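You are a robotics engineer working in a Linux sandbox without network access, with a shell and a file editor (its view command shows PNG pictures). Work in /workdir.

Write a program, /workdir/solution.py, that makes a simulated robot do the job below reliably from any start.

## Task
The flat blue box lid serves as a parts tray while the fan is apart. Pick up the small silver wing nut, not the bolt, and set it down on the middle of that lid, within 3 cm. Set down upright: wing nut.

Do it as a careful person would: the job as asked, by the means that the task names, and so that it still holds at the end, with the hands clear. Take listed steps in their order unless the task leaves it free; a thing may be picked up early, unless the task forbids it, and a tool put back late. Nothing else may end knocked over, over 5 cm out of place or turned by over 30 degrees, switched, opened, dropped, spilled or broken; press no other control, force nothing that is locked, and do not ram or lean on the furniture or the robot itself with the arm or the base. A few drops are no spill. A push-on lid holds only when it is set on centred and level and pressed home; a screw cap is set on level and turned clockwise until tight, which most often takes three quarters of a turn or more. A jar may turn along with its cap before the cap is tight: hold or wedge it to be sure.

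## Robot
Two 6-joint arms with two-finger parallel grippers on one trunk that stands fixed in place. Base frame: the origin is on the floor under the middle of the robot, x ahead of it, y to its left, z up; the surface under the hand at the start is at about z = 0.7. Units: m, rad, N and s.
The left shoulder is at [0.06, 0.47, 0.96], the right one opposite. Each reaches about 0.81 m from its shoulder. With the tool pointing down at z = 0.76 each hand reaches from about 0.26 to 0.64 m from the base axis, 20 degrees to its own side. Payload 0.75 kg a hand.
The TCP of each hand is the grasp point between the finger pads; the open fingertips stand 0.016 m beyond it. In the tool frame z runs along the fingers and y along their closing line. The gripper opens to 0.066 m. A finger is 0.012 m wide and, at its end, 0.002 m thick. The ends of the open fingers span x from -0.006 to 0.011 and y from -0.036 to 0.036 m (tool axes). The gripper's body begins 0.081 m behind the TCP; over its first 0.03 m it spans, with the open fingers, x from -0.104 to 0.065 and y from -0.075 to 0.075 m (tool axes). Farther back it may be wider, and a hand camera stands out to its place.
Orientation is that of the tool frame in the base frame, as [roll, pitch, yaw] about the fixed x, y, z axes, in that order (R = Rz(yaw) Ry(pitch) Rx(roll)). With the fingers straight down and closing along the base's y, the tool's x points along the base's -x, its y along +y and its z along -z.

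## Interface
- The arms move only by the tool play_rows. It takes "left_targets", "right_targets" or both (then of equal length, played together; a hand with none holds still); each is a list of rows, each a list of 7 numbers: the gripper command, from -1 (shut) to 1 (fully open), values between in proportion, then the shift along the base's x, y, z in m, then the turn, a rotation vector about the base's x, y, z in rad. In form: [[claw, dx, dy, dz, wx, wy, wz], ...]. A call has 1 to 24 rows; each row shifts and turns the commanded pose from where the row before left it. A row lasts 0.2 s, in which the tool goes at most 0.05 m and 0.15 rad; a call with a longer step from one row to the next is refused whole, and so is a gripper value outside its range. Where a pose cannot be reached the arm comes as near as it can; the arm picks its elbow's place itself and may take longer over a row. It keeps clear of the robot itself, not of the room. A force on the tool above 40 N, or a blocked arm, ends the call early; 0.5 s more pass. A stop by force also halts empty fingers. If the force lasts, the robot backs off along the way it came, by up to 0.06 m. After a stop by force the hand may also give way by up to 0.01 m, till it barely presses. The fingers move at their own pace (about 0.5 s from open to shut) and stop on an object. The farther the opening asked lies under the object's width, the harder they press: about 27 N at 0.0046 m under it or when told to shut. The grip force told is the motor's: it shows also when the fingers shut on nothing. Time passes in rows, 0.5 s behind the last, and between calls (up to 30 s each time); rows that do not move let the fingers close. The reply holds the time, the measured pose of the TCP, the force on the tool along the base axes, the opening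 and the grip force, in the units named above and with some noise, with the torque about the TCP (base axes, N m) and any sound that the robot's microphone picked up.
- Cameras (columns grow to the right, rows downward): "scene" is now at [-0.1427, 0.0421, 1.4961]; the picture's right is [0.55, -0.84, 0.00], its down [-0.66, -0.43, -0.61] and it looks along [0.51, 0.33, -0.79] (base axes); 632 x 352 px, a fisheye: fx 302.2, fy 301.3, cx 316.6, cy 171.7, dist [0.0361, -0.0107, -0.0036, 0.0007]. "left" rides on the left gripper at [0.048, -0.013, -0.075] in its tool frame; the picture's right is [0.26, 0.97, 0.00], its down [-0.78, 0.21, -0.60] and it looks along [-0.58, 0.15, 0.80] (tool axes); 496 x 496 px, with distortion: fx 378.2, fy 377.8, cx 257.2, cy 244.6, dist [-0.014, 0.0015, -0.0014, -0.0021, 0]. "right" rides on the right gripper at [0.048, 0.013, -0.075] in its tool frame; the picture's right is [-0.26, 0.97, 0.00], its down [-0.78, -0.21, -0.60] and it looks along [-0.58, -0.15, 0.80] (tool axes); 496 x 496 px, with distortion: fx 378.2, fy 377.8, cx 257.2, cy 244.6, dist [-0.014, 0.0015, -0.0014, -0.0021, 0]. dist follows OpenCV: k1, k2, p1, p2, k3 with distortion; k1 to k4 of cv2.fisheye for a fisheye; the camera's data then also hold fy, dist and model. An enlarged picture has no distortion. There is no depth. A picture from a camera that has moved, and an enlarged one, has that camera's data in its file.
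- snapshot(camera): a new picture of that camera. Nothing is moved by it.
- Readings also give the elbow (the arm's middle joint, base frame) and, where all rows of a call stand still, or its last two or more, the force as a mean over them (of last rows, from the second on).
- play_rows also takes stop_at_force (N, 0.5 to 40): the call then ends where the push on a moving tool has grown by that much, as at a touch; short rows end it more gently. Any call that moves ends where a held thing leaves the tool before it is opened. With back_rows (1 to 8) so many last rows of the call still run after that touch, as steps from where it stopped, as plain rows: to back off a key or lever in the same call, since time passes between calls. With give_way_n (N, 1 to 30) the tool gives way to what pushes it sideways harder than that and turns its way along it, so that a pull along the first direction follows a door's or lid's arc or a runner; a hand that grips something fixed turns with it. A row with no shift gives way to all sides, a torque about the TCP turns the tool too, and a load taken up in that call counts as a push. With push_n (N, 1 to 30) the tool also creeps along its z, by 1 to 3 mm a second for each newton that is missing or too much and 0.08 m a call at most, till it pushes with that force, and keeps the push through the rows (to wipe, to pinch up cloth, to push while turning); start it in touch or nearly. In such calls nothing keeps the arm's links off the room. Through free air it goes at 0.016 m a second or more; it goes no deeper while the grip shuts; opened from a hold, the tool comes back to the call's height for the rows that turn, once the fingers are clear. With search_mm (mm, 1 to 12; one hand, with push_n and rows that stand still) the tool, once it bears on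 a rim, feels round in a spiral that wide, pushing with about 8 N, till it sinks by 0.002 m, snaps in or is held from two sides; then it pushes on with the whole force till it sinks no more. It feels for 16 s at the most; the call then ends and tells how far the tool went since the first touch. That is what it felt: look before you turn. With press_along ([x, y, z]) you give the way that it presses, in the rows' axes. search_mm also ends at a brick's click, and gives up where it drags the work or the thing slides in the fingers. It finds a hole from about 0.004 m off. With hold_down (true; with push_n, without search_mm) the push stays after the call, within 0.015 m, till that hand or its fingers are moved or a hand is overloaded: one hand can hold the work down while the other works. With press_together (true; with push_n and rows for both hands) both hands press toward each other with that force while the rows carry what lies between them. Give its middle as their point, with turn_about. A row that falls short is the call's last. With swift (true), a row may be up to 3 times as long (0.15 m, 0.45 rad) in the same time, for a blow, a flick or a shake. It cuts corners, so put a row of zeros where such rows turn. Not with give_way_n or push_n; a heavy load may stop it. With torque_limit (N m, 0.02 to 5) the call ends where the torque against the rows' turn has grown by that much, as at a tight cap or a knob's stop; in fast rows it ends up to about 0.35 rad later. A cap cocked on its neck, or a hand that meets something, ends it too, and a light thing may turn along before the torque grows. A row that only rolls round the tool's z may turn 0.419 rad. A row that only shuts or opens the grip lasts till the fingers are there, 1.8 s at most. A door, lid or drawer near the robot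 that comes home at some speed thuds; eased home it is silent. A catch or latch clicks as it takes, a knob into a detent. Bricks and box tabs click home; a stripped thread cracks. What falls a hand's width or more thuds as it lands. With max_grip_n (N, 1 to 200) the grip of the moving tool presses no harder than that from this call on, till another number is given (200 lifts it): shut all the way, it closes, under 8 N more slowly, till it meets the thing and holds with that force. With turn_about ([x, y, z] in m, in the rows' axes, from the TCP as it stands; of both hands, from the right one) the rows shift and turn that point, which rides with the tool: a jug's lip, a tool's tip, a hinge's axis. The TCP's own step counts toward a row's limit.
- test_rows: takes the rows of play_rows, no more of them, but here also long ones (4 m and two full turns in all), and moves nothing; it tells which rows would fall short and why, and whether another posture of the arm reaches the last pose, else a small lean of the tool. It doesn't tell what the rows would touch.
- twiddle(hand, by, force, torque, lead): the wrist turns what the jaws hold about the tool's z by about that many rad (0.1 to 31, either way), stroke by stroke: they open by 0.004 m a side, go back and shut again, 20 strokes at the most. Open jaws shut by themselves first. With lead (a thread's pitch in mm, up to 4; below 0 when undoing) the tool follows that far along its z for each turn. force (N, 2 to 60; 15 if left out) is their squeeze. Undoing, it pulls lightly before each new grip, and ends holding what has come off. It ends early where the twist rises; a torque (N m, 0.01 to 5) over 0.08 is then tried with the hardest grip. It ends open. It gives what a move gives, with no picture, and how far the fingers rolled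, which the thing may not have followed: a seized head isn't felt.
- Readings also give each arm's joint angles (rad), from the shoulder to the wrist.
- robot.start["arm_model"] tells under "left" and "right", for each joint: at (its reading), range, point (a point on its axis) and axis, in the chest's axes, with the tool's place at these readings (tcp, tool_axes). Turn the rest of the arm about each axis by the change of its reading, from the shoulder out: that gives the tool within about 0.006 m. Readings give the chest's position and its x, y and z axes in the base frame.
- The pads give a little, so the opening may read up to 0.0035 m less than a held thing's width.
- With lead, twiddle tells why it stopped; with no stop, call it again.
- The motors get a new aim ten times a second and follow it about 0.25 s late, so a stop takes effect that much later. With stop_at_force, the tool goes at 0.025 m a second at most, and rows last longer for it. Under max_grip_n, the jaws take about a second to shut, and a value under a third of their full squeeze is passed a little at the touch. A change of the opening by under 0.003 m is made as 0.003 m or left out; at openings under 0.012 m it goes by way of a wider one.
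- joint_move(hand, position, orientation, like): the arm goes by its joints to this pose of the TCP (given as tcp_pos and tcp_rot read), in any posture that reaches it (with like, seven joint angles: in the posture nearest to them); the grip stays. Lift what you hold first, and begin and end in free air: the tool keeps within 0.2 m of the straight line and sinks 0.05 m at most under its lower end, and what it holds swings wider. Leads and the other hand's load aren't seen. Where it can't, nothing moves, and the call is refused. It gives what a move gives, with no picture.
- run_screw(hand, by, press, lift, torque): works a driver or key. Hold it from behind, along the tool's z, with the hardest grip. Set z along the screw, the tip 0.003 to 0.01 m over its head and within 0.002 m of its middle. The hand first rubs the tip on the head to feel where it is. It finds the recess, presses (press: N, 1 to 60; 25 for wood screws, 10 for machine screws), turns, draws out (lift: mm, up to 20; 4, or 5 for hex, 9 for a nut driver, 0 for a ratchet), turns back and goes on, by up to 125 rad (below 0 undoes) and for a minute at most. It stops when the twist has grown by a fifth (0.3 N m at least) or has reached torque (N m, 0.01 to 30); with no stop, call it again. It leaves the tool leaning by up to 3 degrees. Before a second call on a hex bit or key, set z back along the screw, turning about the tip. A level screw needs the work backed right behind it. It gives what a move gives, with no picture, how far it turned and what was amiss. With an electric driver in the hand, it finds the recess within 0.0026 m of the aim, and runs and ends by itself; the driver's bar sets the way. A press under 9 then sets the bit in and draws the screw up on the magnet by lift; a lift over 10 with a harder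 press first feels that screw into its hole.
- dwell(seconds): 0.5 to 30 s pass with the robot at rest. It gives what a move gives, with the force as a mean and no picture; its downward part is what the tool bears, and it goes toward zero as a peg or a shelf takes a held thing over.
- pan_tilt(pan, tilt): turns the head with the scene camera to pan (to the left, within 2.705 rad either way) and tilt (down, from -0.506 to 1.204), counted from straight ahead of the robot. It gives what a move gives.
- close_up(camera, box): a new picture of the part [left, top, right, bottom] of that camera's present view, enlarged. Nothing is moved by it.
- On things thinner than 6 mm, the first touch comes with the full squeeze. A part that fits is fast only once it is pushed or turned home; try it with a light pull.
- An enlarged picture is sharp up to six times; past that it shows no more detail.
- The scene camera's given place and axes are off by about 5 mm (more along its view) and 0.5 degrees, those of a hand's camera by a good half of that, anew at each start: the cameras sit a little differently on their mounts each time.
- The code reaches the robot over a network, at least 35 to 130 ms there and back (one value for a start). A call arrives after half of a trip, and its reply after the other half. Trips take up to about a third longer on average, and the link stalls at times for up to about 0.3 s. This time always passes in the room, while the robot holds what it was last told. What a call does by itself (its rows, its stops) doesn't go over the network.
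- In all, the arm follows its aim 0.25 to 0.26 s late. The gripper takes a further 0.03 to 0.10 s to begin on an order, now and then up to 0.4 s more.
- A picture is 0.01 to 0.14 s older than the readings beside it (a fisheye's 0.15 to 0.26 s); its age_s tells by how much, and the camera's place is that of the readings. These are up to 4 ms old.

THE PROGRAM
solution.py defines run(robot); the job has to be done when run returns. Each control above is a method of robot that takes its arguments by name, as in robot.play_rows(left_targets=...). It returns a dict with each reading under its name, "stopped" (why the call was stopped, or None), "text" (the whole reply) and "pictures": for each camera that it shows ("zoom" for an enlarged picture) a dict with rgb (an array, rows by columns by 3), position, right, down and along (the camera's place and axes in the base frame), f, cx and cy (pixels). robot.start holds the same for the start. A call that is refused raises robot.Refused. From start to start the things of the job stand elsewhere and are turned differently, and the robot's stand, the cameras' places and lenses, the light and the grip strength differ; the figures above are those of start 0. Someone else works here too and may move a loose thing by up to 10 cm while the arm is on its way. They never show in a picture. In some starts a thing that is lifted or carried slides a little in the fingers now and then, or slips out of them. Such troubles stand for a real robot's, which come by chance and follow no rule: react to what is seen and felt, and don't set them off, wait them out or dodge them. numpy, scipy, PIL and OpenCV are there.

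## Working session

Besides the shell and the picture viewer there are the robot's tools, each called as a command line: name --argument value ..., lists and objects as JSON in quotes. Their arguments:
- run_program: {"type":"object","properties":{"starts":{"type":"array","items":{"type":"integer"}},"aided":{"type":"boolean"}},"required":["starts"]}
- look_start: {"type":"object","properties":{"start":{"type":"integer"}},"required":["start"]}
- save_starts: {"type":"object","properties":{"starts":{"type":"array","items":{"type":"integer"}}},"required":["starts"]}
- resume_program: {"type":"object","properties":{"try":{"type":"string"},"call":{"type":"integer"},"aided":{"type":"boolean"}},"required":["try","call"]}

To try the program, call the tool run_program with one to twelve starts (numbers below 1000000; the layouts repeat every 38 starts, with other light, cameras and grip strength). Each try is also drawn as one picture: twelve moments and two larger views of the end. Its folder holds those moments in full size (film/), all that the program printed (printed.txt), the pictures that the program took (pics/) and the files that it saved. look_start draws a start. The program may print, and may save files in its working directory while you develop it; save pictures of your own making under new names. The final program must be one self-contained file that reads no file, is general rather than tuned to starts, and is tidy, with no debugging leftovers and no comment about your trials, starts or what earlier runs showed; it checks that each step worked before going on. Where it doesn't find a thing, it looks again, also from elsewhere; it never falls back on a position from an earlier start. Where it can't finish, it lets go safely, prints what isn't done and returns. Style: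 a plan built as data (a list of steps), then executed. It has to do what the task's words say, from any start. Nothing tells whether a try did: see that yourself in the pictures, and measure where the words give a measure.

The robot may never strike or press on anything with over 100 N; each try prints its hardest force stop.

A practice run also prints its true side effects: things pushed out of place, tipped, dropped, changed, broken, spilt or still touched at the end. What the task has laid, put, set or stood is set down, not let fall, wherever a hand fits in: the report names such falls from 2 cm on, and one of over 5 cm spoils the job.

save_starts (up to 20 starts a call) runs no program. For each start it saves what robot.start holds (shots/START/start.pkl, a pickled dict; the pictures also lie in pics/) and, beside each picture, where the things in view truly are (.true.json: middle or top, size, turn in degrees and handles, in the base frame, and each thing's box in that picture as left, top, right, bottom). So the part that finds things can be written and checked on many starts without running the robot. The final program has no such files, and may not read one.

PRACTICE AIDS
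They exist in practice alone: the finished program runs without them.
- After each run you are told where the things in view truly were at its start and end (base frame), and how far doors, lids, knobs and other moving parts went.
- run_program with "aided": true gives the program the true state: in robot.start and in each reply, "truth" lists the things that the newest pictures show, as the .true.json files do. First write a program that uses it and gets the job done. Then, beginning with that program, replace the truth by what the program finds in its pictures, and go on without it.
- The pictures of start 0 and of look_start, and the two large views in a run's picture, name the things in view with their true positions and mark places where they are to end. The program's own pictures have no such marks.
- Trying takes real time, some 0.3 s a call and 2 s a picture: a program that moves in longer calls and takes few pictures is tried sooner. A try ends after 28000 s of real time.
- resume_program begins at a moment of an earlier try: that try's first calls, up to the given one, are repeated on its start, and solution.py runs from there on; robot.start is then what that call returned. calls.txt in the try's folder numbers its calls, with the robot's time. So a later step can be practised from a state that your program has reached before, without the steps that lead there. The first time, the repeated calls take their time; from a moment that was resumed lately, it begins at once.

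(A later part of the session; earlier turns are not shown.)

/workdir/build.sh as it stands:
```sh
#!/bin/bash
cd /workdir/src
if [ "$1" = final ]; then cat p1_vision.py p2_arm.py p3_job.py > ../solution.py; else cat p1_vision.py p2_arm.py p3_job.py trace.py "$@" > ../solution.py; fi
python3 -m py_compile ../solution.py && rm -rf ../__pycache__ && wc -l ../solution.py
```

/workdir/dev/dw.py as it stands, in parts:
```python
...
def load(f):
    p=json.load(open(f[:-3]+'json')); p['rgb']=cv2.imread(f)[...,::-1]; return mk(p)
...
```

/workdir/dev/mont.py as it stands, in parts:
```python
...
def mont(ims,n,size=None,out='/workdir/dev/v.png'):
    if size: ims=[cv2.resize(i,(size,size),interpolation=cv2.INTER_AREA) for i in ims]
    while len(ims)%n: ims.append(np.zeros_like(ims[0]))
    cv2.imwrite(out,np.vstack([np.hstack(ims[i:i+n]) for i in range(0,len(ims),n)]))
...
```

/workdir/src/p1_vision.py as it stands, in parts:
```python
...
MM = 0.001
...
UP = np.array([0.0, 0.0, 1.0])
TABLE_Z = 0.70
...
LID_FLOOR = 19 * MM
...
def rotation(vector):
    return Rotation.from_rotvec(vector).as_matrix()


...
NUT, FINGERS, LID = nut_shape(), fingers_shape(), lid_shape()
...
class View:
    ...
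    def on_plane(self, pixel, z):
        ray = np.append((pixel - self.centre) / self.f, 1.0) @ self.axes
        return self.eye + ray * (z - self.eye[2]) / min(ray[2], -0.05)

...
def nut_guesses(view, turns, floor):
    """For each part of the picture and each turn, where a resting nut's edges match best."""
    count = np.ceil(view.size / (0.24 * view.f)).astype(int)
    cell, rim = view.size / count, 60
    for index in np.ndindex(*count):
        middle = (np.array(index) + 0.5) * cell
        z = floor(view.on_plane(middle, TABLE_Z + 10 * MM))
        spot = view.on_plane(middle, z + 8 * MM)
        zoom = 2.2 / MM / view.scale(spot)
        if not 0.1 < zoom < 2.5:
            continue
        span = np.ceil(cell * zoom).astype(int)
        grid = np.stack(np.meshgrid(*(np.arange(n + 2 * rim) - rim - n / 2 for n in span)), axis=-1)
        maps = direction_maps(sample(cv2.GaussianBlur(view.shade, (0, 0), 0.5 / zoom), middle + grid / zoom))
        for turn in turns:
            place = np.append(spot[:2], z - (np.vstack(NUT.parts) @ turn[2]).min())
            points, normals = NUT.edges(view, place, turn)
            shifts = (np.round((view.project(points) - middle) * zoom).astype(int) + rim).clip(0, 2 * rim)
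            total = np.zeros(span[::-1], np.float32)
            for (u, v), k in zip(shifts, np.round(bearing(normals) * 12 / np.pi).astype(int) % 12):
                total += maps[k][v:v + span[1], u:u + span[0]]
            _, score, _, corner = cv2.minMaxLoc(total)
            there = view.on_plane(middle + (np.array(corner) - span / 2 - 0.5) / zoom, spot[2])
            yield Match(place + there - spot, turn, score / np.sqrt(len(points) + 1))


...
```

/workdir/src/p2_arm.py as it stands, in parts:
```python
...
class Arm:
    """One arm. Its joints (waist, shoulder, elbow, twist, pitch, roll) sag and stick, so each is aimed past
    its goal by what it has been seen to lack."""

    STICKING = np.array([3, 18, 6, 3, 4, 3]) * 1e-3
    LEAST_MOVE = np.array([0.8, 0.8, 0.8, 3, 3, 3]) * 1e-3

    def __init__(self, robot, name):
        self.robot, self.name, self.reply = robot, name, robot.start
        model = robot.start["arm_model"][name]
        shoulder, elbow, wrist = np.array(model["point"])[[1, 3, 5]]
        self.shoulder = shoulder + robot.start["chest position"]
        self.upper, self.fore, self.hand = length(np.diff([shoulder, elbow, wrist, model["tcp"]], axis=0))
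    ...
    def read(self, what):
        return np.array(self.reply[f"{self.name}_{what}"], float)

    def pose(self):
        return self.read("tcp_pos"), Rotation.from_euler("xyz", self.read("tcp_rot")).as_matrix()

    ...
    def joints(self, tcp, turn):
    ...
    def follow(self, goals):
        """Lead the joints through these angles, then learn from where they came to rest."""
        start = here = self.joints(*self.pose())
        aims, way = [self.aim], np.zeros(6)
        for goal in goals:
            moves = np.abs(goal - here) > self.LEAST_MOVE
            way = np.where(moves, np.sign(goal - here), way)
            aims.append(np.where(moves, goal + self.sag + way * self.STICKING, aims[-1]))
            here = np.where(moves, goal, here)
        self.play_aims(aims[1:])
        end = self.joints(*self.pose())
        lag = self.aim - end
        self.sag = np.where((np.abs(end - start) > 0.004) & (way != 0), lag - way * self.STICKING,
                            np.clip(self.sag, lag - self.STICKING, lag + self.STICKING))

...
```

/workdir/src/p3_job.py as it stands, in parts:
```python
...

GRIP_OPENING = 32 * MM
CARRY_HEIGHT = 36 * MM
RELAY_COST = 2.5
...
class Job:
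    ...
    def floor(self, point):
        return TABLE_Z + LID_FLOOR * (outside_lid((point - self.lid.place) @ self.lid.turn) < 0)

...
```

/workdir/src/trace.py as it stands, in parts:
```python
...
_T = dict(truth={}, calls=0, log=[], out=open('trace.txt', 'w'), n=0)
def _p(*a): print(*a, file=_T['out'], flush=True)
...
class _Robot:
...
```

```bash
cd /workdir; cat runs/012_start12/trace.txt | cut -c1-170
```

```text
== clear the view #0
      #1 l n8 tip [360.4 417.9 264.5] w 66.0 F [13.6 -2.2  0.2] t 2.2  
      #2 r n8 tip [ 359.5 -378.7  265.1] w 66.0 F [14.6  4.8  2.9] t 4.5  
== find the lid #4
   #5 lid 0.53 [372.3 148.2  -0.8] [0.368, 0.141, 0.712]
== find the wing nut #5
   #6 nut 0.53 [359.2 -98.6  -1.6] yaw 17 tilt 1.3 px/mm 1.9 cpu 1.4 ([0.356, -0.107, 0.71], 17.0, 0)
== choose a hand and a route #6
      #7 test every row is in reach
      #8 test every row is in reach
   route right (0.359 -0.099 h17 l35) -> (0.372 0.148 h60 l35) final=True
== see where the fingertips are #8
      #9 r n1 tip [ 359.1 -380.5  264.5] w 66.0 F [10.3  4.3  0.4] t 8.2  
      #10 r n1 tip [ 359.2 -381.   258.7] w 66.0 F [ 1.7 -1.4  6.8] t 9.0  
   #11 fingers 0.36 [ 5.5  2.4 -2.8]
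== hover over the wing nut #11
      #12 r n10 tip [ 313.2 -114.7   58.1] w 32.0 F [ -4.3 -10.4   7.2] t 11.8  
      #13 r n1 tip [ 320.7 -110.7   60.9] w 32.0 F [ -6.4 -10.1   5.7] t 12.5  
   #14 nut 0.20 [468.2 -18.3   0.5] yaw 12 tilt 0.4 px/mm 2.1 cpu 0.3 ([0.374, -0.033, 0.71], 14.0, 0)
   #15 nut 0.34 [ 820.  -145.7   -1. ] yaw 31 tilt 3.3 px/mm 0.6 cpu 0.4 ([0.374, -0.033, 0.71], 14.0, 0)
!! Setback('the wing nut is not where it was')
      #16 r n1 tip [ 321.5 -110.1   61. ] w 32.0 F [-5.9 -8.6  5.7] t 14.1  
      #17 r n4 tip [ 319.  -107.5  119.6] w 32.0 F [-0.1 -2.6 -9.5] t 15.5  
== clear the view #17
      #18 r n10 tip [ 361.5 -374.6  263.6] w 32.0 F [-13.3  -3.   -5.8] t 18.0  
== find the lid #18
   #19 lid 0.53 [372.2 148.3  -1. ] [0.368, 0.141, 0.712]
== find the wing nut #19
   #20 nut 0.51 [366.  -24.4  15.4] yaw 13 tilt 2.5 px/mm 1.9 cpu 1.5 ([0.374, -0.033, 0.71], 14.0, 0)
== choose a hand and a route #20
      #21 test every row is in reach
      #22 test every row is in reach
   route left (0.366 -0.024 h-167 l-5) -> (0.372 0.148 h-165 l-5) final=True
== see where the fingertips are #22
      #23 l n1 tip [358.3 420.5 264.9] w 66.0 F [ 7.2 -1.2 -1.8] t 20.7  
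      #24 l n1 tip [359.7 421.2 258.8] w 66.0 F [-0.4  0.2  6.5] t 21.4  
   #25 fingers 0.34 [  8.3   0.1 -11.3]
== hover over the wing nut #25
      #26 l n24 tip [355.7 -23.1  92.8] w 32.0 F [ 1.4 -2.3  4.5] t 27.0  
      #27 l n1 tip [354.7 -22.7  63.7] w 32.0 F [ 2.9 -2.2  5.5] t 27.7  
      #28 l n1 tip [360.5 -25.6  70.4] w 32.0 F [-14.7  24.9   2.6] t 28.5  
   #29 nut 0.61 [373.3 -34.6  11.6] yaw 14 tilt 2.6 px/mm 3.4 cpu 0.4 ([0.374, -0.033, 0.71], 14.0, 0)
== come down to the wings #29
      #30 l n3 tip [362.5 -35.3  32.3] w 32.0 F [-12.3  23.9   5.2] t 30.1  
   #31 nut 0.66 [374.2 -32.6  11.6] yaw 14 tilt 3.3 px/mm 6.0 cpu 0.3 ([0.374, -0.033, 0.71], 14.0, 0)
== come down to the hub #31
      #32 l n2 tip [368.7 -35.7  13.9] w 32.0 F [-5.3  7.4  5. ] t 31.4  
      #33 l n1 tip [364.8 -32.7   7.5] w 31.8 F [ 15.2 -28.   -7.3] t 32.2  
      #34 l n1 tip [365.3 -34.   13.4] w 32.0 F [-12.1  23.4   5. ] t 32.9  
      #35 l n1 tip [366.3 -35.1  13.1] w 32.0 F [-13.8  25.9   5.4] t 33.7  
   #36 nut 0.62 [375.1 -31.7  12.1] yaw 14 tilt 3.3 px/mm 5.9 cpu 0.3 ([0.374, -0.033, 0.71], 14.0, 0)
== put the fingers round the hub #36
      #37 l n1 tip [368.9 -34.8   4.3] w 31.9 F [ 2.2 -6.5  5.5] t 34.8  
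      #38 l n1 tip [368.5 -34.6   3.2] w 31.7 F [ 14.  -27.7  -5. ] t 35.5  
      #39 l n1 tip [367.7 -33.5   2.1] w 32.1 F [ 15.3 -28.5  -6.7] t 36.2  
   #40 nut 0.61 [375.7 -31.1  12.4] yaw 14 tilt 3.0 px/mm 5.7 cpu 0.4 ([0.374, -0.033, 0.71], 14.0, 0)
== grip the hub #40
      #41 l n1 tip [367.6 -32.5   2. ] w 11.6 F [ 15.1 -26.9   0.7] t 37.6  
== carry the wing nut over the lid #41
      #42 l n3 tip [365.6 -27.7  28.3] w 11.6 F [ 14.5 -26.4  -9.8] t 38.8  
      #43 l n1 tip [367.5 -31.5  42.2] w 11.6 F [-14.3  25.9   4.8] t 39.6  
      #44 l n1 tip [366.5 -31.9  37.8] w 11.6 F [-14.8  25.4   4.4] t 40.4  
      #45 l n3 tip [365.9  28.   34. ] w 11.6 F [ 12.7 -19.6  -8.1] t 41.5  
      #46 l n3 tip [371.6  83.2  40.9] w 11.6 F [ 10.9 -15.9  -8.4] t 42.7  
      #47 l n3 tip [372.8 139.7  40.4] w 11.6 F [ 10.2 -14.1  -8.3] t 44.0  
== set it down #47
      #48 l n1 tip [373.3 139.6  40.5] w 11.6 F [-8.1 11.6  5.2] t 44.8  
      #49 l n1 tip [373.  139.8  39. ] w 11.6 F [-8.1  9.8  6. ] t 45.5  
      #50 l n1 tip [373.  139.4  36.8] w 11.6 F [-6.9  7.7  5.9] t 46.2  
      #51 l n1 tip [373.1 139.4  34.7] w 11.6 F [-6.3  8.3  5.5] t 47.0  
      #52 l n1 tip [373.  139.6  33.1] w 11.6 F [-6.2  8.9  6.1] t 47.7  
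      #53 l n1 tip [373.5 138.7  31.8] w 11.6 F [-3.9  5.4  5.4] t 48.5  
      #54 l n1 tip [373.3 138.8  29.8] w 11.6 F [-4.2  6.8  6.1] t 49.2  
      #55 l n1 tip [373.4 138.6  27.2] w 11.6 F [-5.2  6.9  6.9] t 50.0  
      #56 l n1 tip [372.8 139.2  24.9] w 11.6 F [-6.5  7.7  6.2] t 50.7  
      #57 l n1 tip [372.9 139.3  23.1] w 11.6 F [-7.4  8.1  6.8] t 51.5  
      #58 l n1 tip [373.8 138.5  23.2] w 11.6 F [-7.3  8.3  8.4] t 52.2  
      #59 l n1 tip [374.3 138.   23. ] w 11.6 F [-7.6  9.5 12. ] t 53.0  
      #60 l n1 tip [374.5 137.5  22.6] w 11.6 F [-8.5 10.5 13.3] t 53.7  
      #61 l n1 tip [374.6 137.5  22.6] w 11.6 F [-5.   7.4  6.3] t 54.5  
== let go and withdraw #61
      #62 l n1 tip [374.7 137.2  22.6] w 31.6 F [-0.4  0.1  4.4] t 55.4  
      #63 l n5 tip [376.1 137.5  78.1] w 31.6 F [-0.2  0.2 -9. ] t 57.0  
== clear the view #63
      #64 l n24 tip [364.5 395.8 256.4] w 31.6 F [12.8 -4.1 -0.2] t 62.3  
      #65 l n2 tip [363.4 419.8 263.3] w 31.6 F [14.3 -3.2 -0.5] t 63.2  
== find the lid #65
   #66 lid 0.53 [373.2 157.9  -1.1] [0.369, 0.151, 0.712]
== find the wing nut #66
   #67 nut 0.50 [382.3 145.2  17.5] yaw 14 tilt 0.5 px/mm 1.8 cpu 1.1 ([0.38, 0.139, 0.729], 14.0, 0)
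```

View /workdir/runs/012_start12/film.png

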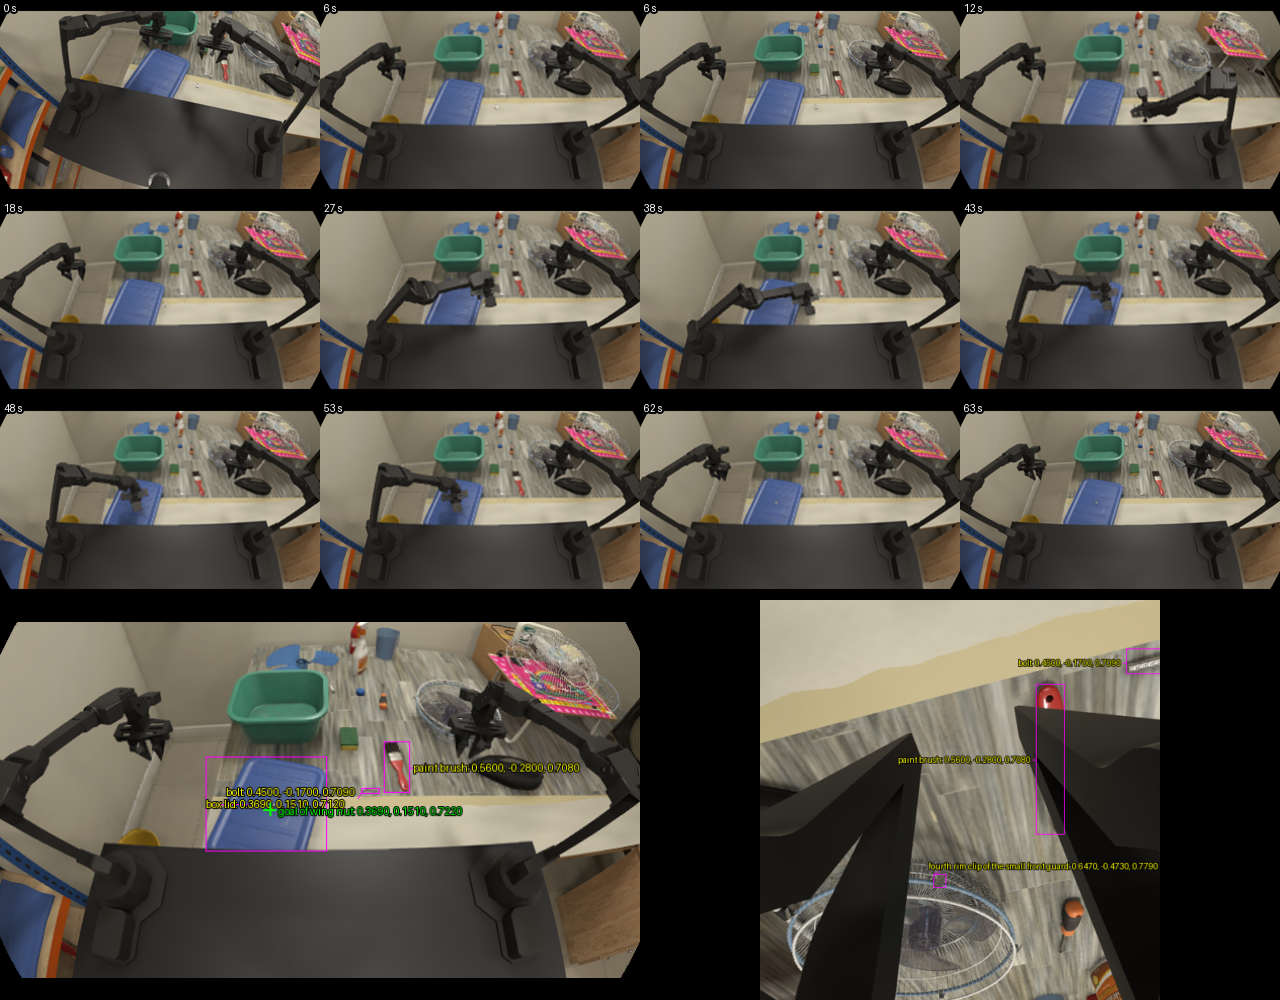

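```bash
cd /workdir; cat > dev/ov.py <<'E'
import sys,glob,cv2; sys.path.insert(0,'/workdir/dev'); from mont import mont
fs=[f for d in sys.argv[1:] for f in sorted(glob.glob(d if '*' in d else d+'/ov_*.jpg'))]
mont([cv2.imread(f) for f in fs],6 if len(fs)>10 else 5,256 if len(fs)>10 else 300)
E
python3 - <<'E'
import pickle
L=pickle.load(open('runs/012_start12/log.pkl','rb')); last={}
for i,(k,kw,r) in enumerate(L):
    for t in r.get('truth',[]) or []:
        if t['name'] in('box lid','wing nut') and last.get(t['name'])!=t['centre']: last[t['name']]=t['centre']; print(i+1,k,t['name'],t['centre'],t['yaw'],t['tilt'])
print(L[40][2].keys()); print(L[40][2]['text'][:900])
E
grep -E "nut 0|fingers 0" runs/012_start1/trace.txt | cut -c1-150; python3 dev/ov.py runs/012_start12 runs/012_start1
```

```text
1 play_rows wing nut [0.356, -0.107, 0.71] 17.0 0
1 play_rows box lid [0.368, 0.141, 0.712] -14.0 0
12 play_rows wing nut [0.357, -0.102, 0.71] 17.0 0
13 play_rows wing nut [0.374, -0.033, 0.71] 14.0 0
33 play_rows box lid [0.368, 0.142, 0.712] -14.0 0
37 play_rows box lid [0.368, 0.143, 0.712] -14.0 0
39 play_rows box lid [0.368, 0.144, 0.712] -14.0 0
41 play_rows wing nut [0.374, -0.031, 0.71] 14.0 1
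42 play_rows wing nut [0.373, -0.026, 0.736] 14.0 2
43 play_rows wing nut [0.375, -0.03, 0.747] 14.0 3
44 play_rows wing nut [0.374, -0.03, 0.743] 14.0 4
45 play_rows wing nut [0.373, 0.029, 0.739] 13.0 3
45 play_rows box lid [0.369, 0.151, 0.712] -14.0 0
46 play_rows wing nut [0.378, 0.085, 0.746] 14.0 3
47 play_rows wing nut [0.378, 0.141, 0.746] 13.0 3
48 play_rows wing nut [0.379, 0.141, 0.746] 14.0 3
49 play_rows wing nut [0.379, 0.141, 0.745] 14.0 3
50 play_rows wing nut [0.379, 0.141, 0.743] 14.0 3
51 play_rows wing nut [0.379, 0.141, 0.741] 14.0 3
52 play_rows wing nut [0.379, 0.141, 0.739] 14.0 3
53 play_rows wing nut [0.379, 0.14, 0.738] 14.0 3
54 play_rows wing nut [0.379, 0.14, 0.736] 14.0 3
55 play_rows wing nut [0.379, 0.14, 0.733] 14.0 3
56 play_rows wing nut [0.379, 0.14, 0.731] 14.0 3
57 play_rows wing nut [0.379, 0.14, 0.729] 14.0 3
59 play_rows wing nut [0.38, 0.139, 0.729] 14.0 2
dict_keys(['stopped', 'text', 'time_s', 'left_tcp_pos', 'left_tcp_rot', 'left_ft_force', 'left_mean force', 'left_ft_torque', 'left_gripper_width', 'left_grasp_force', 'left_joint angles', 'left_elbow', 'right_tcp_pos', 'right_tcp_rot', 'right_ft_force', 'right_mean force', 'right_ft_torque', 'right_gripper_width', 'right_grasp_force', 'right_joint angles', 'right_elbow', "left joints allow a turn about the tool's z of", 'chest position', 'chest axes', 'head pan, tilt', 'truth'])
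time_s: 37.6
left_tcp_pos: [0.3626, -0.0335, 0.7176]
left_tcp_rot: [3.129, -0.089, 0.243]
left_ft_force: [15.1, -26.9, 0.7]
left_mean force: [14.66, -27.01, -2.62]
left_ft_torque: [0.22, 0.23, 0.03]
left_gripper_width: 0.0116
left_grasp_force: 28.5
left_joint angles: [1.058, 1.171, 0.0, 0.759, -0.091, 1.178, -1.81]
left_elbow: [0.2071, 0.2091, 1.0218]
right_tcp_pos: [0.3675, -0.376, 0.9815]
right_tcp_rot: [3.114, -0.017, -3.141]
right_ft_force: [-5.7, -0.6, 0.3]
right_mean force: [-4.36, -0.49, -0.08]
right_ft_torque: [-0.01, -0.09, -0.04]
right_gripper_width: 0.032
right_grasp_force: 0.1
right_joint angles: [0.278, -0.08, 0.0, 1.932, 0.031, 1.3, 0.269]
right_elbow: [0.0938, -0.46, 1.264]
left joints allow a turn about the tool's z of: [1.222, -4.712]
chest position: [-0.0, 0.0001, 0.9602]
chest axes: [[1.0, 0.0, 0.0], [0.0, 1.0, 0.0], [0.0, 0.0, 1.0]]
head pan, tilt: [-0.002, 0.949]
   #6 nut 0.56 [ 309.4 -148.1   -3. ] yaw 37 tilt 1.3 px/mm 1.9 cpu 1.3 ([0.31, -0.155, 0.71], 37.0, 0)
   #11 fingers 0.31 [-0.4  0.3 -3.6]
   #13 nut 0.56 [ 310.6 -144.     1.4] yaw 36 tilt 1.2 px/mm 3.6 cpu 0.3 ([0.31, -0.155, 0.71], 37.0, 0)
   #16 nut 0.60 [ 310.1 -145.4    1.6] yaw 36 tilt 2.3 px/mm 6.0 cpu 0.2 ([0.31, -0.155, 0.71], 37.0, 0)
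   #21 nut 0.54 [ 309.1 -146.5    2.8] yaw 36 tilt 2.8 px/mm 5.9 cpu 0.2 ([0.31, -0.155, 0.71], 37.0, 0)
   #29 nut 0.54 [ 309.  -146.7    2.9] yaw 36 tilt 3.2 px/mm 5.7 cpu 0.3 ([0.31, -0.155, 0.71], 37.0, 0)
   #50 nut 0.54 [319.9  34.    2.8] yaw 32 tilt 0.5 px/mm 1.8 cpu 1.3 ([0.312, 0.025, 0.729], 32.0, 0)
   #55 fingers 0.42 [-1.7 -0.2 -2.5]
   #58 nut 0.52 [313.3  33.2  21.1] yaw 31 tilt 0.4 px/mm 3.8 cpu 0.3 ([0.312, 0.025, 0.729], 32.0, 0)
   #61 nut 0.70 [313.7  32.8  21.4] yaw 33 tilt 1.4 px/mm 5.9 cpu 0.2 ([0.312, 0.025, 0.729], 32.0, 0)
   #63 nut 0.67 [313.6  31.8  21.9] yaw 33 tilt 1.3 px/mm 5.8 cpu 0.3 ([0.312, 0.025, 0.729], 32.0, 0)
   #67 nut 0.66 [313.9  31.8  21.9] yaw 33 tilt 1.3 px/mm 5.7 cpu 0.2 ([0.312, 0.025, 0.729], 32.0, 0)
   #91 nut 0.47 [294.3 189.2  20. ] yaw 31 tilt 0.7 px/mm 1.8 cpu 1.4 ([0.296, 0.18, 0.729], 30.0, 0)
```

View /workdir/dev/v.png

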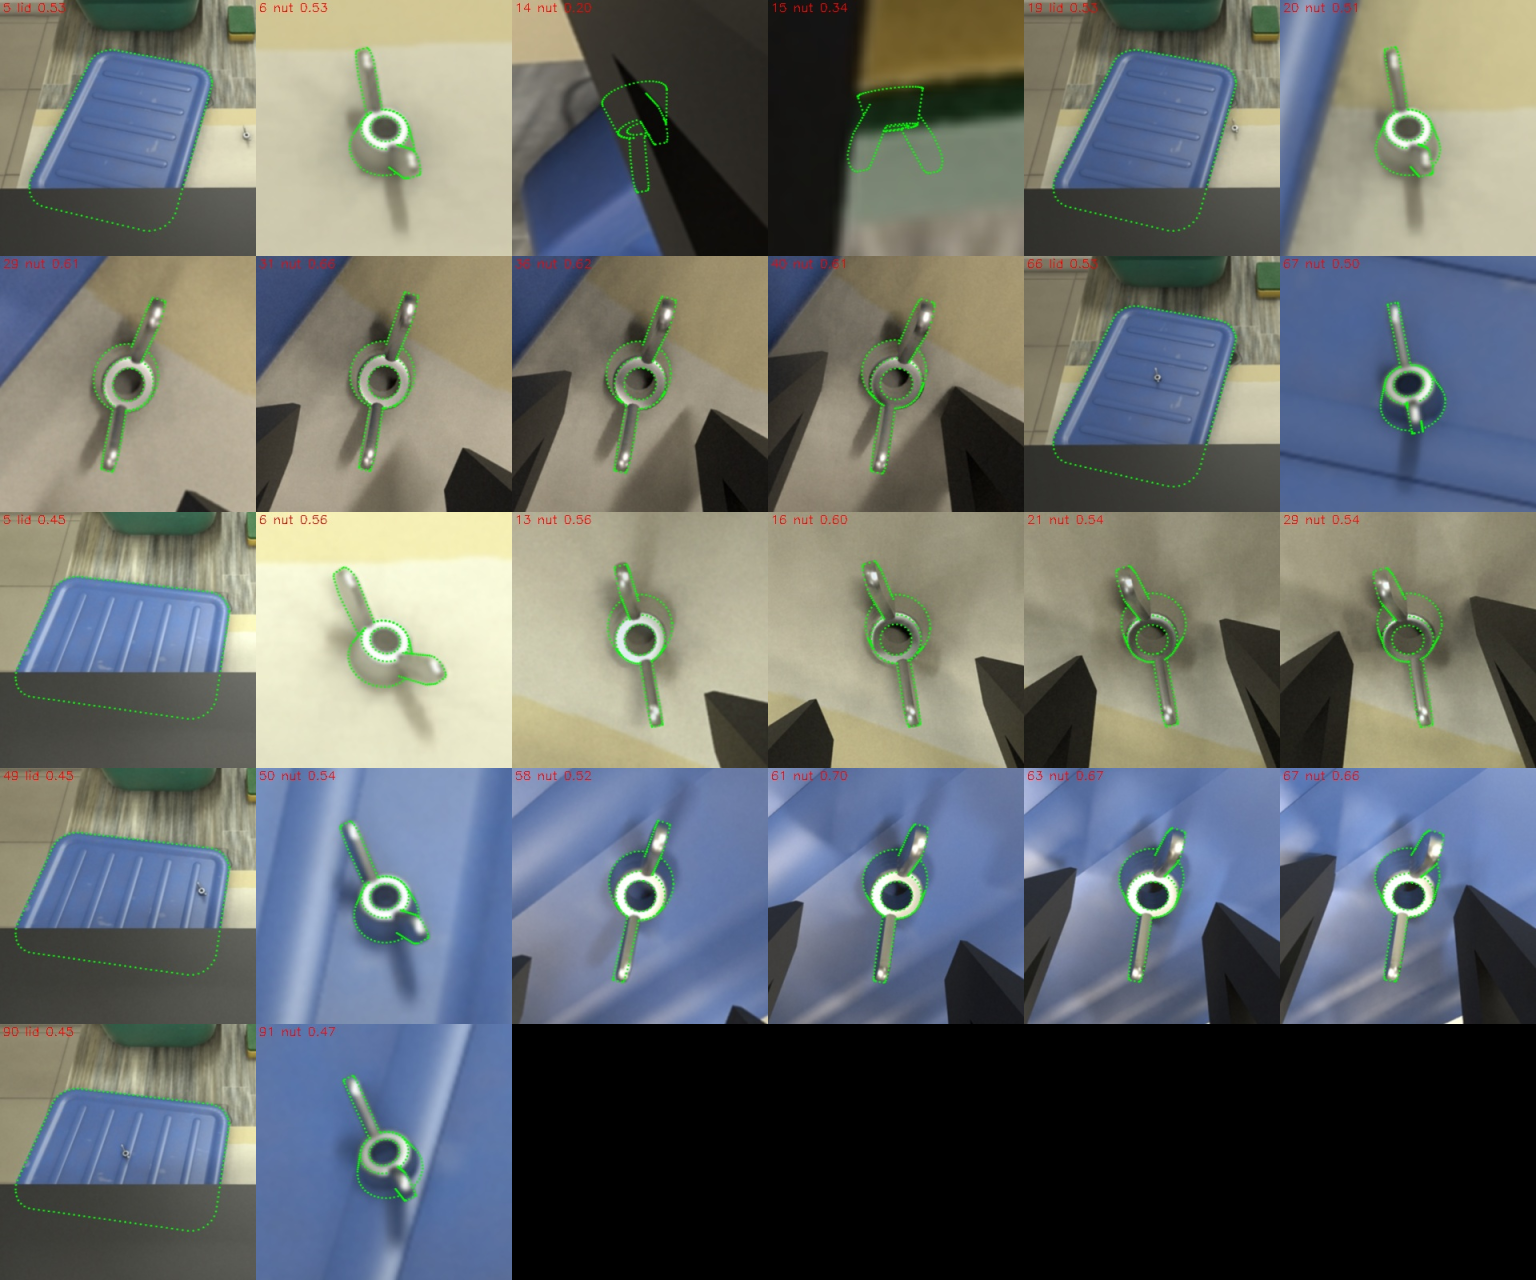

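```bash
cd /workdir; cat > dev/b3.py <<'E'
import sys,pickle,json,time; sys.path.insert(0,'/workdir'); sys.dont_write_bytecode=True
import importlib.util
src=''.join(open('/workdir/src/'+f).read() for f in ('p1_vision.py','p2_arm.py','p3_job.py')); exec(src)
np.set_printoptions(precision=1,suppress=True,linewidth=200)
class R:
    def __init__(s,st): s.start=st
d=sys.argv[1]; st=pickle.load(open('/workdir/shots/%s/start.pkl'%d.split('start')[1],'rb'))
j=Job(R(st)); cmd={n:a.pose() for n,a in j.arms.items()}; q0={n:a.aim for n,a in j.arms.items()}
for i,(k,kw,r) in enumerate(pickle.load(open(d+'/log.pkl','rb'))):
    if k!='play_rows': continue
    h='left' if 'left_targets' in kw else 'right'; a=j.arms[h]; p,T=cmd[h]
    for row in kw[h+'_targets']: p=p+row[1:4]; T=rotation(row[4:])@T
    cmd[h]=(p,T); a.reply=r; q=a.joints(*a.pose()); lag=a.joints(p,T)-q
    if h==sys.argv[2]: print(i+1,'moved',(q-q0[h])*1000,'lag',lag*1000)
    q0[h]=q
E
python3 dev/b3.py runs/012_start1 right | head -36;  python3 dev/b3.py runs/012_start12 left | head -28
```

```text
2 moved [-495.9 -580.4  519.6   13.3   41.6 -501.6] lag [ -1.1 -12.3  18.5 -15.   -8.7   5.9]
9 moved [-4.5 -4.1  3.1  0.6  2.9 -2.7] lag [  3.4  -8.3  15.4 -15.6 -11.7   8.5]
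10 moved [  3.2  10.2  15.1 -10.7 -17.2   6.2] lag [  8.1  23.2  12.8 -16.9 -15.2  17.2]
12 moved [ 621.6  586.4 -113.6   -2.9 -474.1  -14.1] lag [ 10.5  27.6  -4.  -14.   -6.1  12.6]
14 moved [  3.7 117.9 -27.8   5.5 -84.9   8.6] lag [ 12.4  22.6 -18.  -19.5  -7.8  28.6]
15 moved [  2.2  -0.1 -14.   -3.8  12.8   5.1] lag [ 10.2 -14.1 -14.2 -15.7  -1.4  23.6]
17 moved [  0.3  35.1  26.1  -0.  -72.7  10.3] lag [  5.   29.2 -14.7 -15.6   0.1  21.5]
18 moved [ -3.   11.4 -12.    4.3  -1.2  -1.4] lag [  6.3  23.2 -23.  -19.9   1.3  22.9]
19 moved [ 0.3 -6.8  2.8 -1.9  0.2  1.8] lag [  6.  -12.9  -8.3 -18.    1.1  21.1]
20 moved [ 0.6 -1.9  3.7 -0.  -1.8  0.6] lag [  5.4 -12.7  -5.6 -18.   -2.8  20.5]
22 moved [  1.2  17.7   2.4   0.5 -15.9  -9.2] lag [ 10.7  30.3 -24.5 -18.5   2.7  15.8]
23 moved [-0.1  7.2  0.2 -1.3 -3.  -3. ] lag [  3.7  27.8 -26.  -17.2   2.3  18.8]
24 moved [-0.5  1.3 -2.5 -0.   1.2 -0.5] lag [  3.3  26.4 -29.2 -17.1  15.5  19.3]
25 moved [-3.9 -2.  -6.   3.1 14.8 -9.4] lag [  7.2  -8.2 -26.4 -20.3   5.9  28.8]
26 moved [ 1.2  0.6 -0.3 -2.  -1.   4.9] lag [ 10.7  30.1 -29.9 -18.3   7.   23.9]
27 moved [ 2.7  6.1 -7.5 -1.9  1.6  2.2] lag [ 10.   26.  -25.3 -16.4   5.3  21.7]
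28 moved [ 0.5 -5.4  3.1  0.9  4.3  0.8] lag [  9.4  -8.5 -12.  -17.3   1.   20.9]
30 moved [ 1.4 -2.4  3.3 -6.6 -3.9  7.7] lag [  8.   -6.1 -15.4 -10.7   4.9  13.2]
31 moved [ -2.6 -89.8   9.8   3.7  73.1  -2.6] lag [  5.9 -12.1  -8.7 -13.6  10.2  20.1]
32 moved [  63.2   76.6 -157.9   -0.4   86.7   91.4] lag [ 10.6  27.7 -33.1 -13.3  16.4  21.9]
33 moved [  56.4  106.6 -216.4   -3.6  112.6   80.5] lag [  6.3  22.4 -29.4  -9.6  12.9  15.5]
34 moved [  40.5  109.6 -227.7    1.3  111.1   64.4] lag [  6.   24.7 -37.8  -6.3  20.7  15.3]
35 moved [  38.2  158.8 -322.6    1.4  169.3   72.2] lag [  5.8  23.2 -38.7  -4.3  19.5   7.3]
36 moved [  0.1   1.2   4.1  -0.8 -15.6  -1.6] lag [  5.7  24.  -24.   -3.5  14.7  -5.5]
37 moved [ 0.4  6.9  1.   1.3 -0.3 -5.1] lag [  5.2  20.7 -25.2  -4.8  11.6  -0.4]
38 moved [ 0.6  5.7 -2.3 -0.  -3.4  0.6] lag [  4.7  18.8 -23.4  -4.8  11.8  -1. ]
39 moved [-0.7  3.1  4.2 -0.  -3.6 -2.7] lag [  5.4  19.5 -28.1  -4.8  12.2   1.7]
40 moved [ 0.   2.3  1.   1.2 -5.3 -2.5] lag [  5.4  21.  -29.8  -6.   14.2   4.2]
41 moved [ 0.5  6.2 -3.3 -1.2 -1.   1. ] lag [  4.9  18.7 -27.2  -4.8  12.    3.2]
42 moved [-0.1  2.2 -1.5 -0.  -0.6 -1.1] lag [  5.   20.4 -26.4  -4.8   9.5   4.3]
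43 moved [-0.4  0.3 -0.6  1.2 -1.6 -0.9] lag [  5.4  24.1 -26.7  -6.    8.    5.2]
44 moved [-0.2 -1.2  2.4  0.8 -4.1 -2.5] lag [  5.6  29.2 -29.9  -6.8   9.    7.7]
45 moved [ 0.1  0.2 -0.8 -0.   0.6  0.1] lag [  5.5  17.2 -26.7  -6.8  17.8   7.6]
46 moved [-0.2  0.8  1.4  0.  -2.1 -0.2] lag [  5.6  16.4 -28.1  -6.8  19.9   7.7]
47 moved [  1.5 -81.6 -28.2  -1.2 124.9   1.8] lag [  4.1 -33.2 -14.   -5.6   7.2   6. ]
48 moved [ -818.3 -1088.2  1048.1     5.8    -2.1  -294. ] lag [ -4.2 -18.3  23.7 -11.5  -5.9   2.2]
1 moved [ 599.8 -497.7  535.2  -12.3  -50.1  607.2] lag [  2.1 -14.8  18.2  12.5  -9.7  -4.6]
23 moved [ 7.5 -7.1  6.2 -0.3  2.9  5.5] lag [ -5.4  -7.7  12.   12.8 -12.7 -10.1]
24 moved [ -1.6  12.4   8.    6.9 -17.3  -5.5] lag [-10.7  19.1  16.2  16.8 -17.1 -18.3]
26 moved [ -910.6  1125.9 -1218.4    87.    109.7  1974.8] lag [ -7.3 -19.6  60.8  19.5 -66.4 -12.8]
27 moved [ -1.1  35.5  29.5   1.3 -65.1  -1.7] lag [ -6.2 -14.3  54.   18.1 -64.6 -16.9]
28 moved [  5.8  27.  -76.8   0.4  54.1   9.7] lag [ -0.5 -23.3  54.   17.7 -64.3 -11.1]
30 moved [  -5.8   59.4   12.5    5.3 -118.2  -17.5] lag [ -5.9 -14.5  36.9  16.9 -63.7 -19.6]
32 moved [  9.3  45.4 -28.3  -0.7 -26.1   0.1] lag [ -2.6 -13.6  41.6  17.7 -60.4 -19.7]
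33 moved [ -3.3  -3.6  29.8   0.8 -17.8  -2.8] lag [ -7.7 -56.2  51.2  16.8 -59.5 -21. ]
34 moved [ -0.4  -3.7 -13.3  -0.5  17.3  -2.8] lag [ -7.4 -12.9  29.   17.3 -49.1 -18.3]
35 moved [  0.4  15.7 -31.2  -0.4  20.   -1.1] lag [ -1.9 -20.8  49.   17.8 -65.8 -17.2]
37 moved [  4.2   7.9  14.9   0.7 -35.6   2.1] lag [ -2.2 -15.9  56.8  17.  -65.8 -13.3]
38 moved [ 0.3  0.5  2.8 -2.  -3.   2.7] lag [ -2.4 -58.5  72.7  19.  -75.4 -16. ]
39 moved [ -0.4  -8.5  21.5   0.9 -15.3   0.2] lag [ -2.1 -56.2  66.2  18.1 -68.9 -16.2]
41 moved [  0.6  -8.2  17.4   0.8 -11.5   0.6] lag [ -2.7 -48.   48.9  17.3 -57.5 -16.8]
42 moved [ -0.2 -44.7  -1.3   0.9  76.7   0.4] lag [ -2.5 -66.5  53.4  16.4 -55.7 -17.2]
43 moved [ -0.4   0.2 -48.8  -1.3  48.2   7.2] lag [ -8.7 -17.1  40.6  17.7 -56.  -17. ]
44 moved [ -2.2  16.7 -18.5   0.7   9.2  -3.2] lag [ -6.5 -20.7  47.2  17.  -65.2 -13.8]
45 moved [  56.1 -237.7  497.7    4.4 -278.7   30.4] lag [ -0.6 -56.1  42.8  18.9 -59.  -16.8]
46 moved [  72.3 -147.8  275.1    2.5 -143.2   50.8] lag [ -3.9 -47.7  38.2  27.2 -60.6 -26.1]
47 moved [  76.6 -108.8  225.7   11.6 -123.1   57.8] lag [ -3.3 -40.2  33.9  32.7 -61.1 -33.5]
48 moved [ -2.3  -0.8   1.9   9.2  -4.3 -19.9] lag [ -8.9   4.9  17.1  29.3 -56.7 -29.9]
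49 moved [-1.   4.3 -1.9  2.4  1.5 -2.9] lag [ -7.9   5.2  18.9  27.5 -62.6 -27.7]
50 moved [-0.6  5.8 -1.7  0.5 -4.  -1.3] lag [ -7.3   4.   20.4  27.5 -63.  -27.2]
51 moved [ 0.2  5.  -0.5  0.6 -4.4 -0.6] lag [ -7.5   3.6  20.7  27.5 -62.9 -27.3]
52 moved [ 0.1  3.2  0.8  0.5 -4.  -0.6] lag [ -7.6   5.1  19.6  27.6 -63.2 -27.5]
53 moved [-0.5  3.3 -0.6  1.  -7.3  0.6] lag [ -7.2   6.4  19.9  27.1 -60.3 -28.9]
54 moved [-0.2  4.3  0.5  0.8 -4.5 -3.2] lag [ -6.9   6.8  19.1  27.  -60.  -26.5]
```

```bash
cd /workdir/src; python3 - <<'E'
import re
def sub(f,a,b):
    s=open(f).read(); assert s.count(a)==1,(f,a,s.count(a)); open(f,'w').write(s.replace(a,b))
sub('p1_vision.py','''        z = floor(view.on_plane(middle, TABLE_Z + 10 * MM))
        spot = view.on_plane(middle, z + 8 * MM)
        zoom''','''        spot = hub_at(middle)
        zoom''')
sub('p1_vision.py','''    count = np.ceil(view.size / (0.24 * view.f)).astype(int)
''','''    def hub_at(pixel):
        return view.on_plane(pixel, floor(view.on_plane(pixel, TABLE_Z + LID_FLOOR + 8 * MM)) + 8 * MM)

    count = np.ceil(view.size / (0.24 * view.f)).astype(int)
''')
sub('p1_vision.py','''place = np.append(spot[:2], z - (np.vstack(NUT.parts) @ turn[2]).min())''','''place = spot - UP * (8 * MM + (np.vstack(NUT.parts) @ turn[2]).min())''')
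sub('p1_vision.py','''there = view.on_plane(middle + (np.array(corner) - span / 2 - 0.5) / zoom, spot[2])''','''there = hub_at(middle + (np.array(corner) - span / 2 - 0.5) / zoom)''')
sub('p2_arm.py','''            way = np.where(moves, np.sign(goal - here), way)
            aims.append''','''            back = moves & (np.sign(goal - here) != way)
            way = np.where(moves, np.sign(goal - here), way)
            if back[:3].any():
                aims.append(np.where(back, here + self.sag + way * self.STICKING, aims[-1]))
            aims.append''')
sub('p2_arm.py','np.array([3, 18, 6, 3, 4, 3])','np.array([3, 19, 7, 3, 4, 3])')
sub('p3_job.py','CARRY_HEIGHT = 36','CARRY_HEIGHT = 39')
sub('p3_job.py','GRIP_OPENING = 32','GRIP_OPENING = 30')
E
cat >> trace.py <<'E'
_g0 = _Robot.__getattr__
def _g1(s, k):
    g = _g0(s, k)
    def h(**kw):
        rep = g(**kw)
        if k == 'play_rows':
            for t in rep.get('truth', []) or []:
                key = (t['centre'], t.get('tilt'))
                if t['name'] in ('wing nut', 'box lid', 'bolt') and _T.setdefault('last', {}).get(t['name']) != key:
                    _T['last'][t['name']] = key; _p('                     true', t['name'], t['centre'], t.get('yaw'), t.get('tilt'))
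        return rep
    return h
_Robot.__getattr__ = _g1
E
cd ..; ./build.sh
```

```text
866 ../solution.py
```

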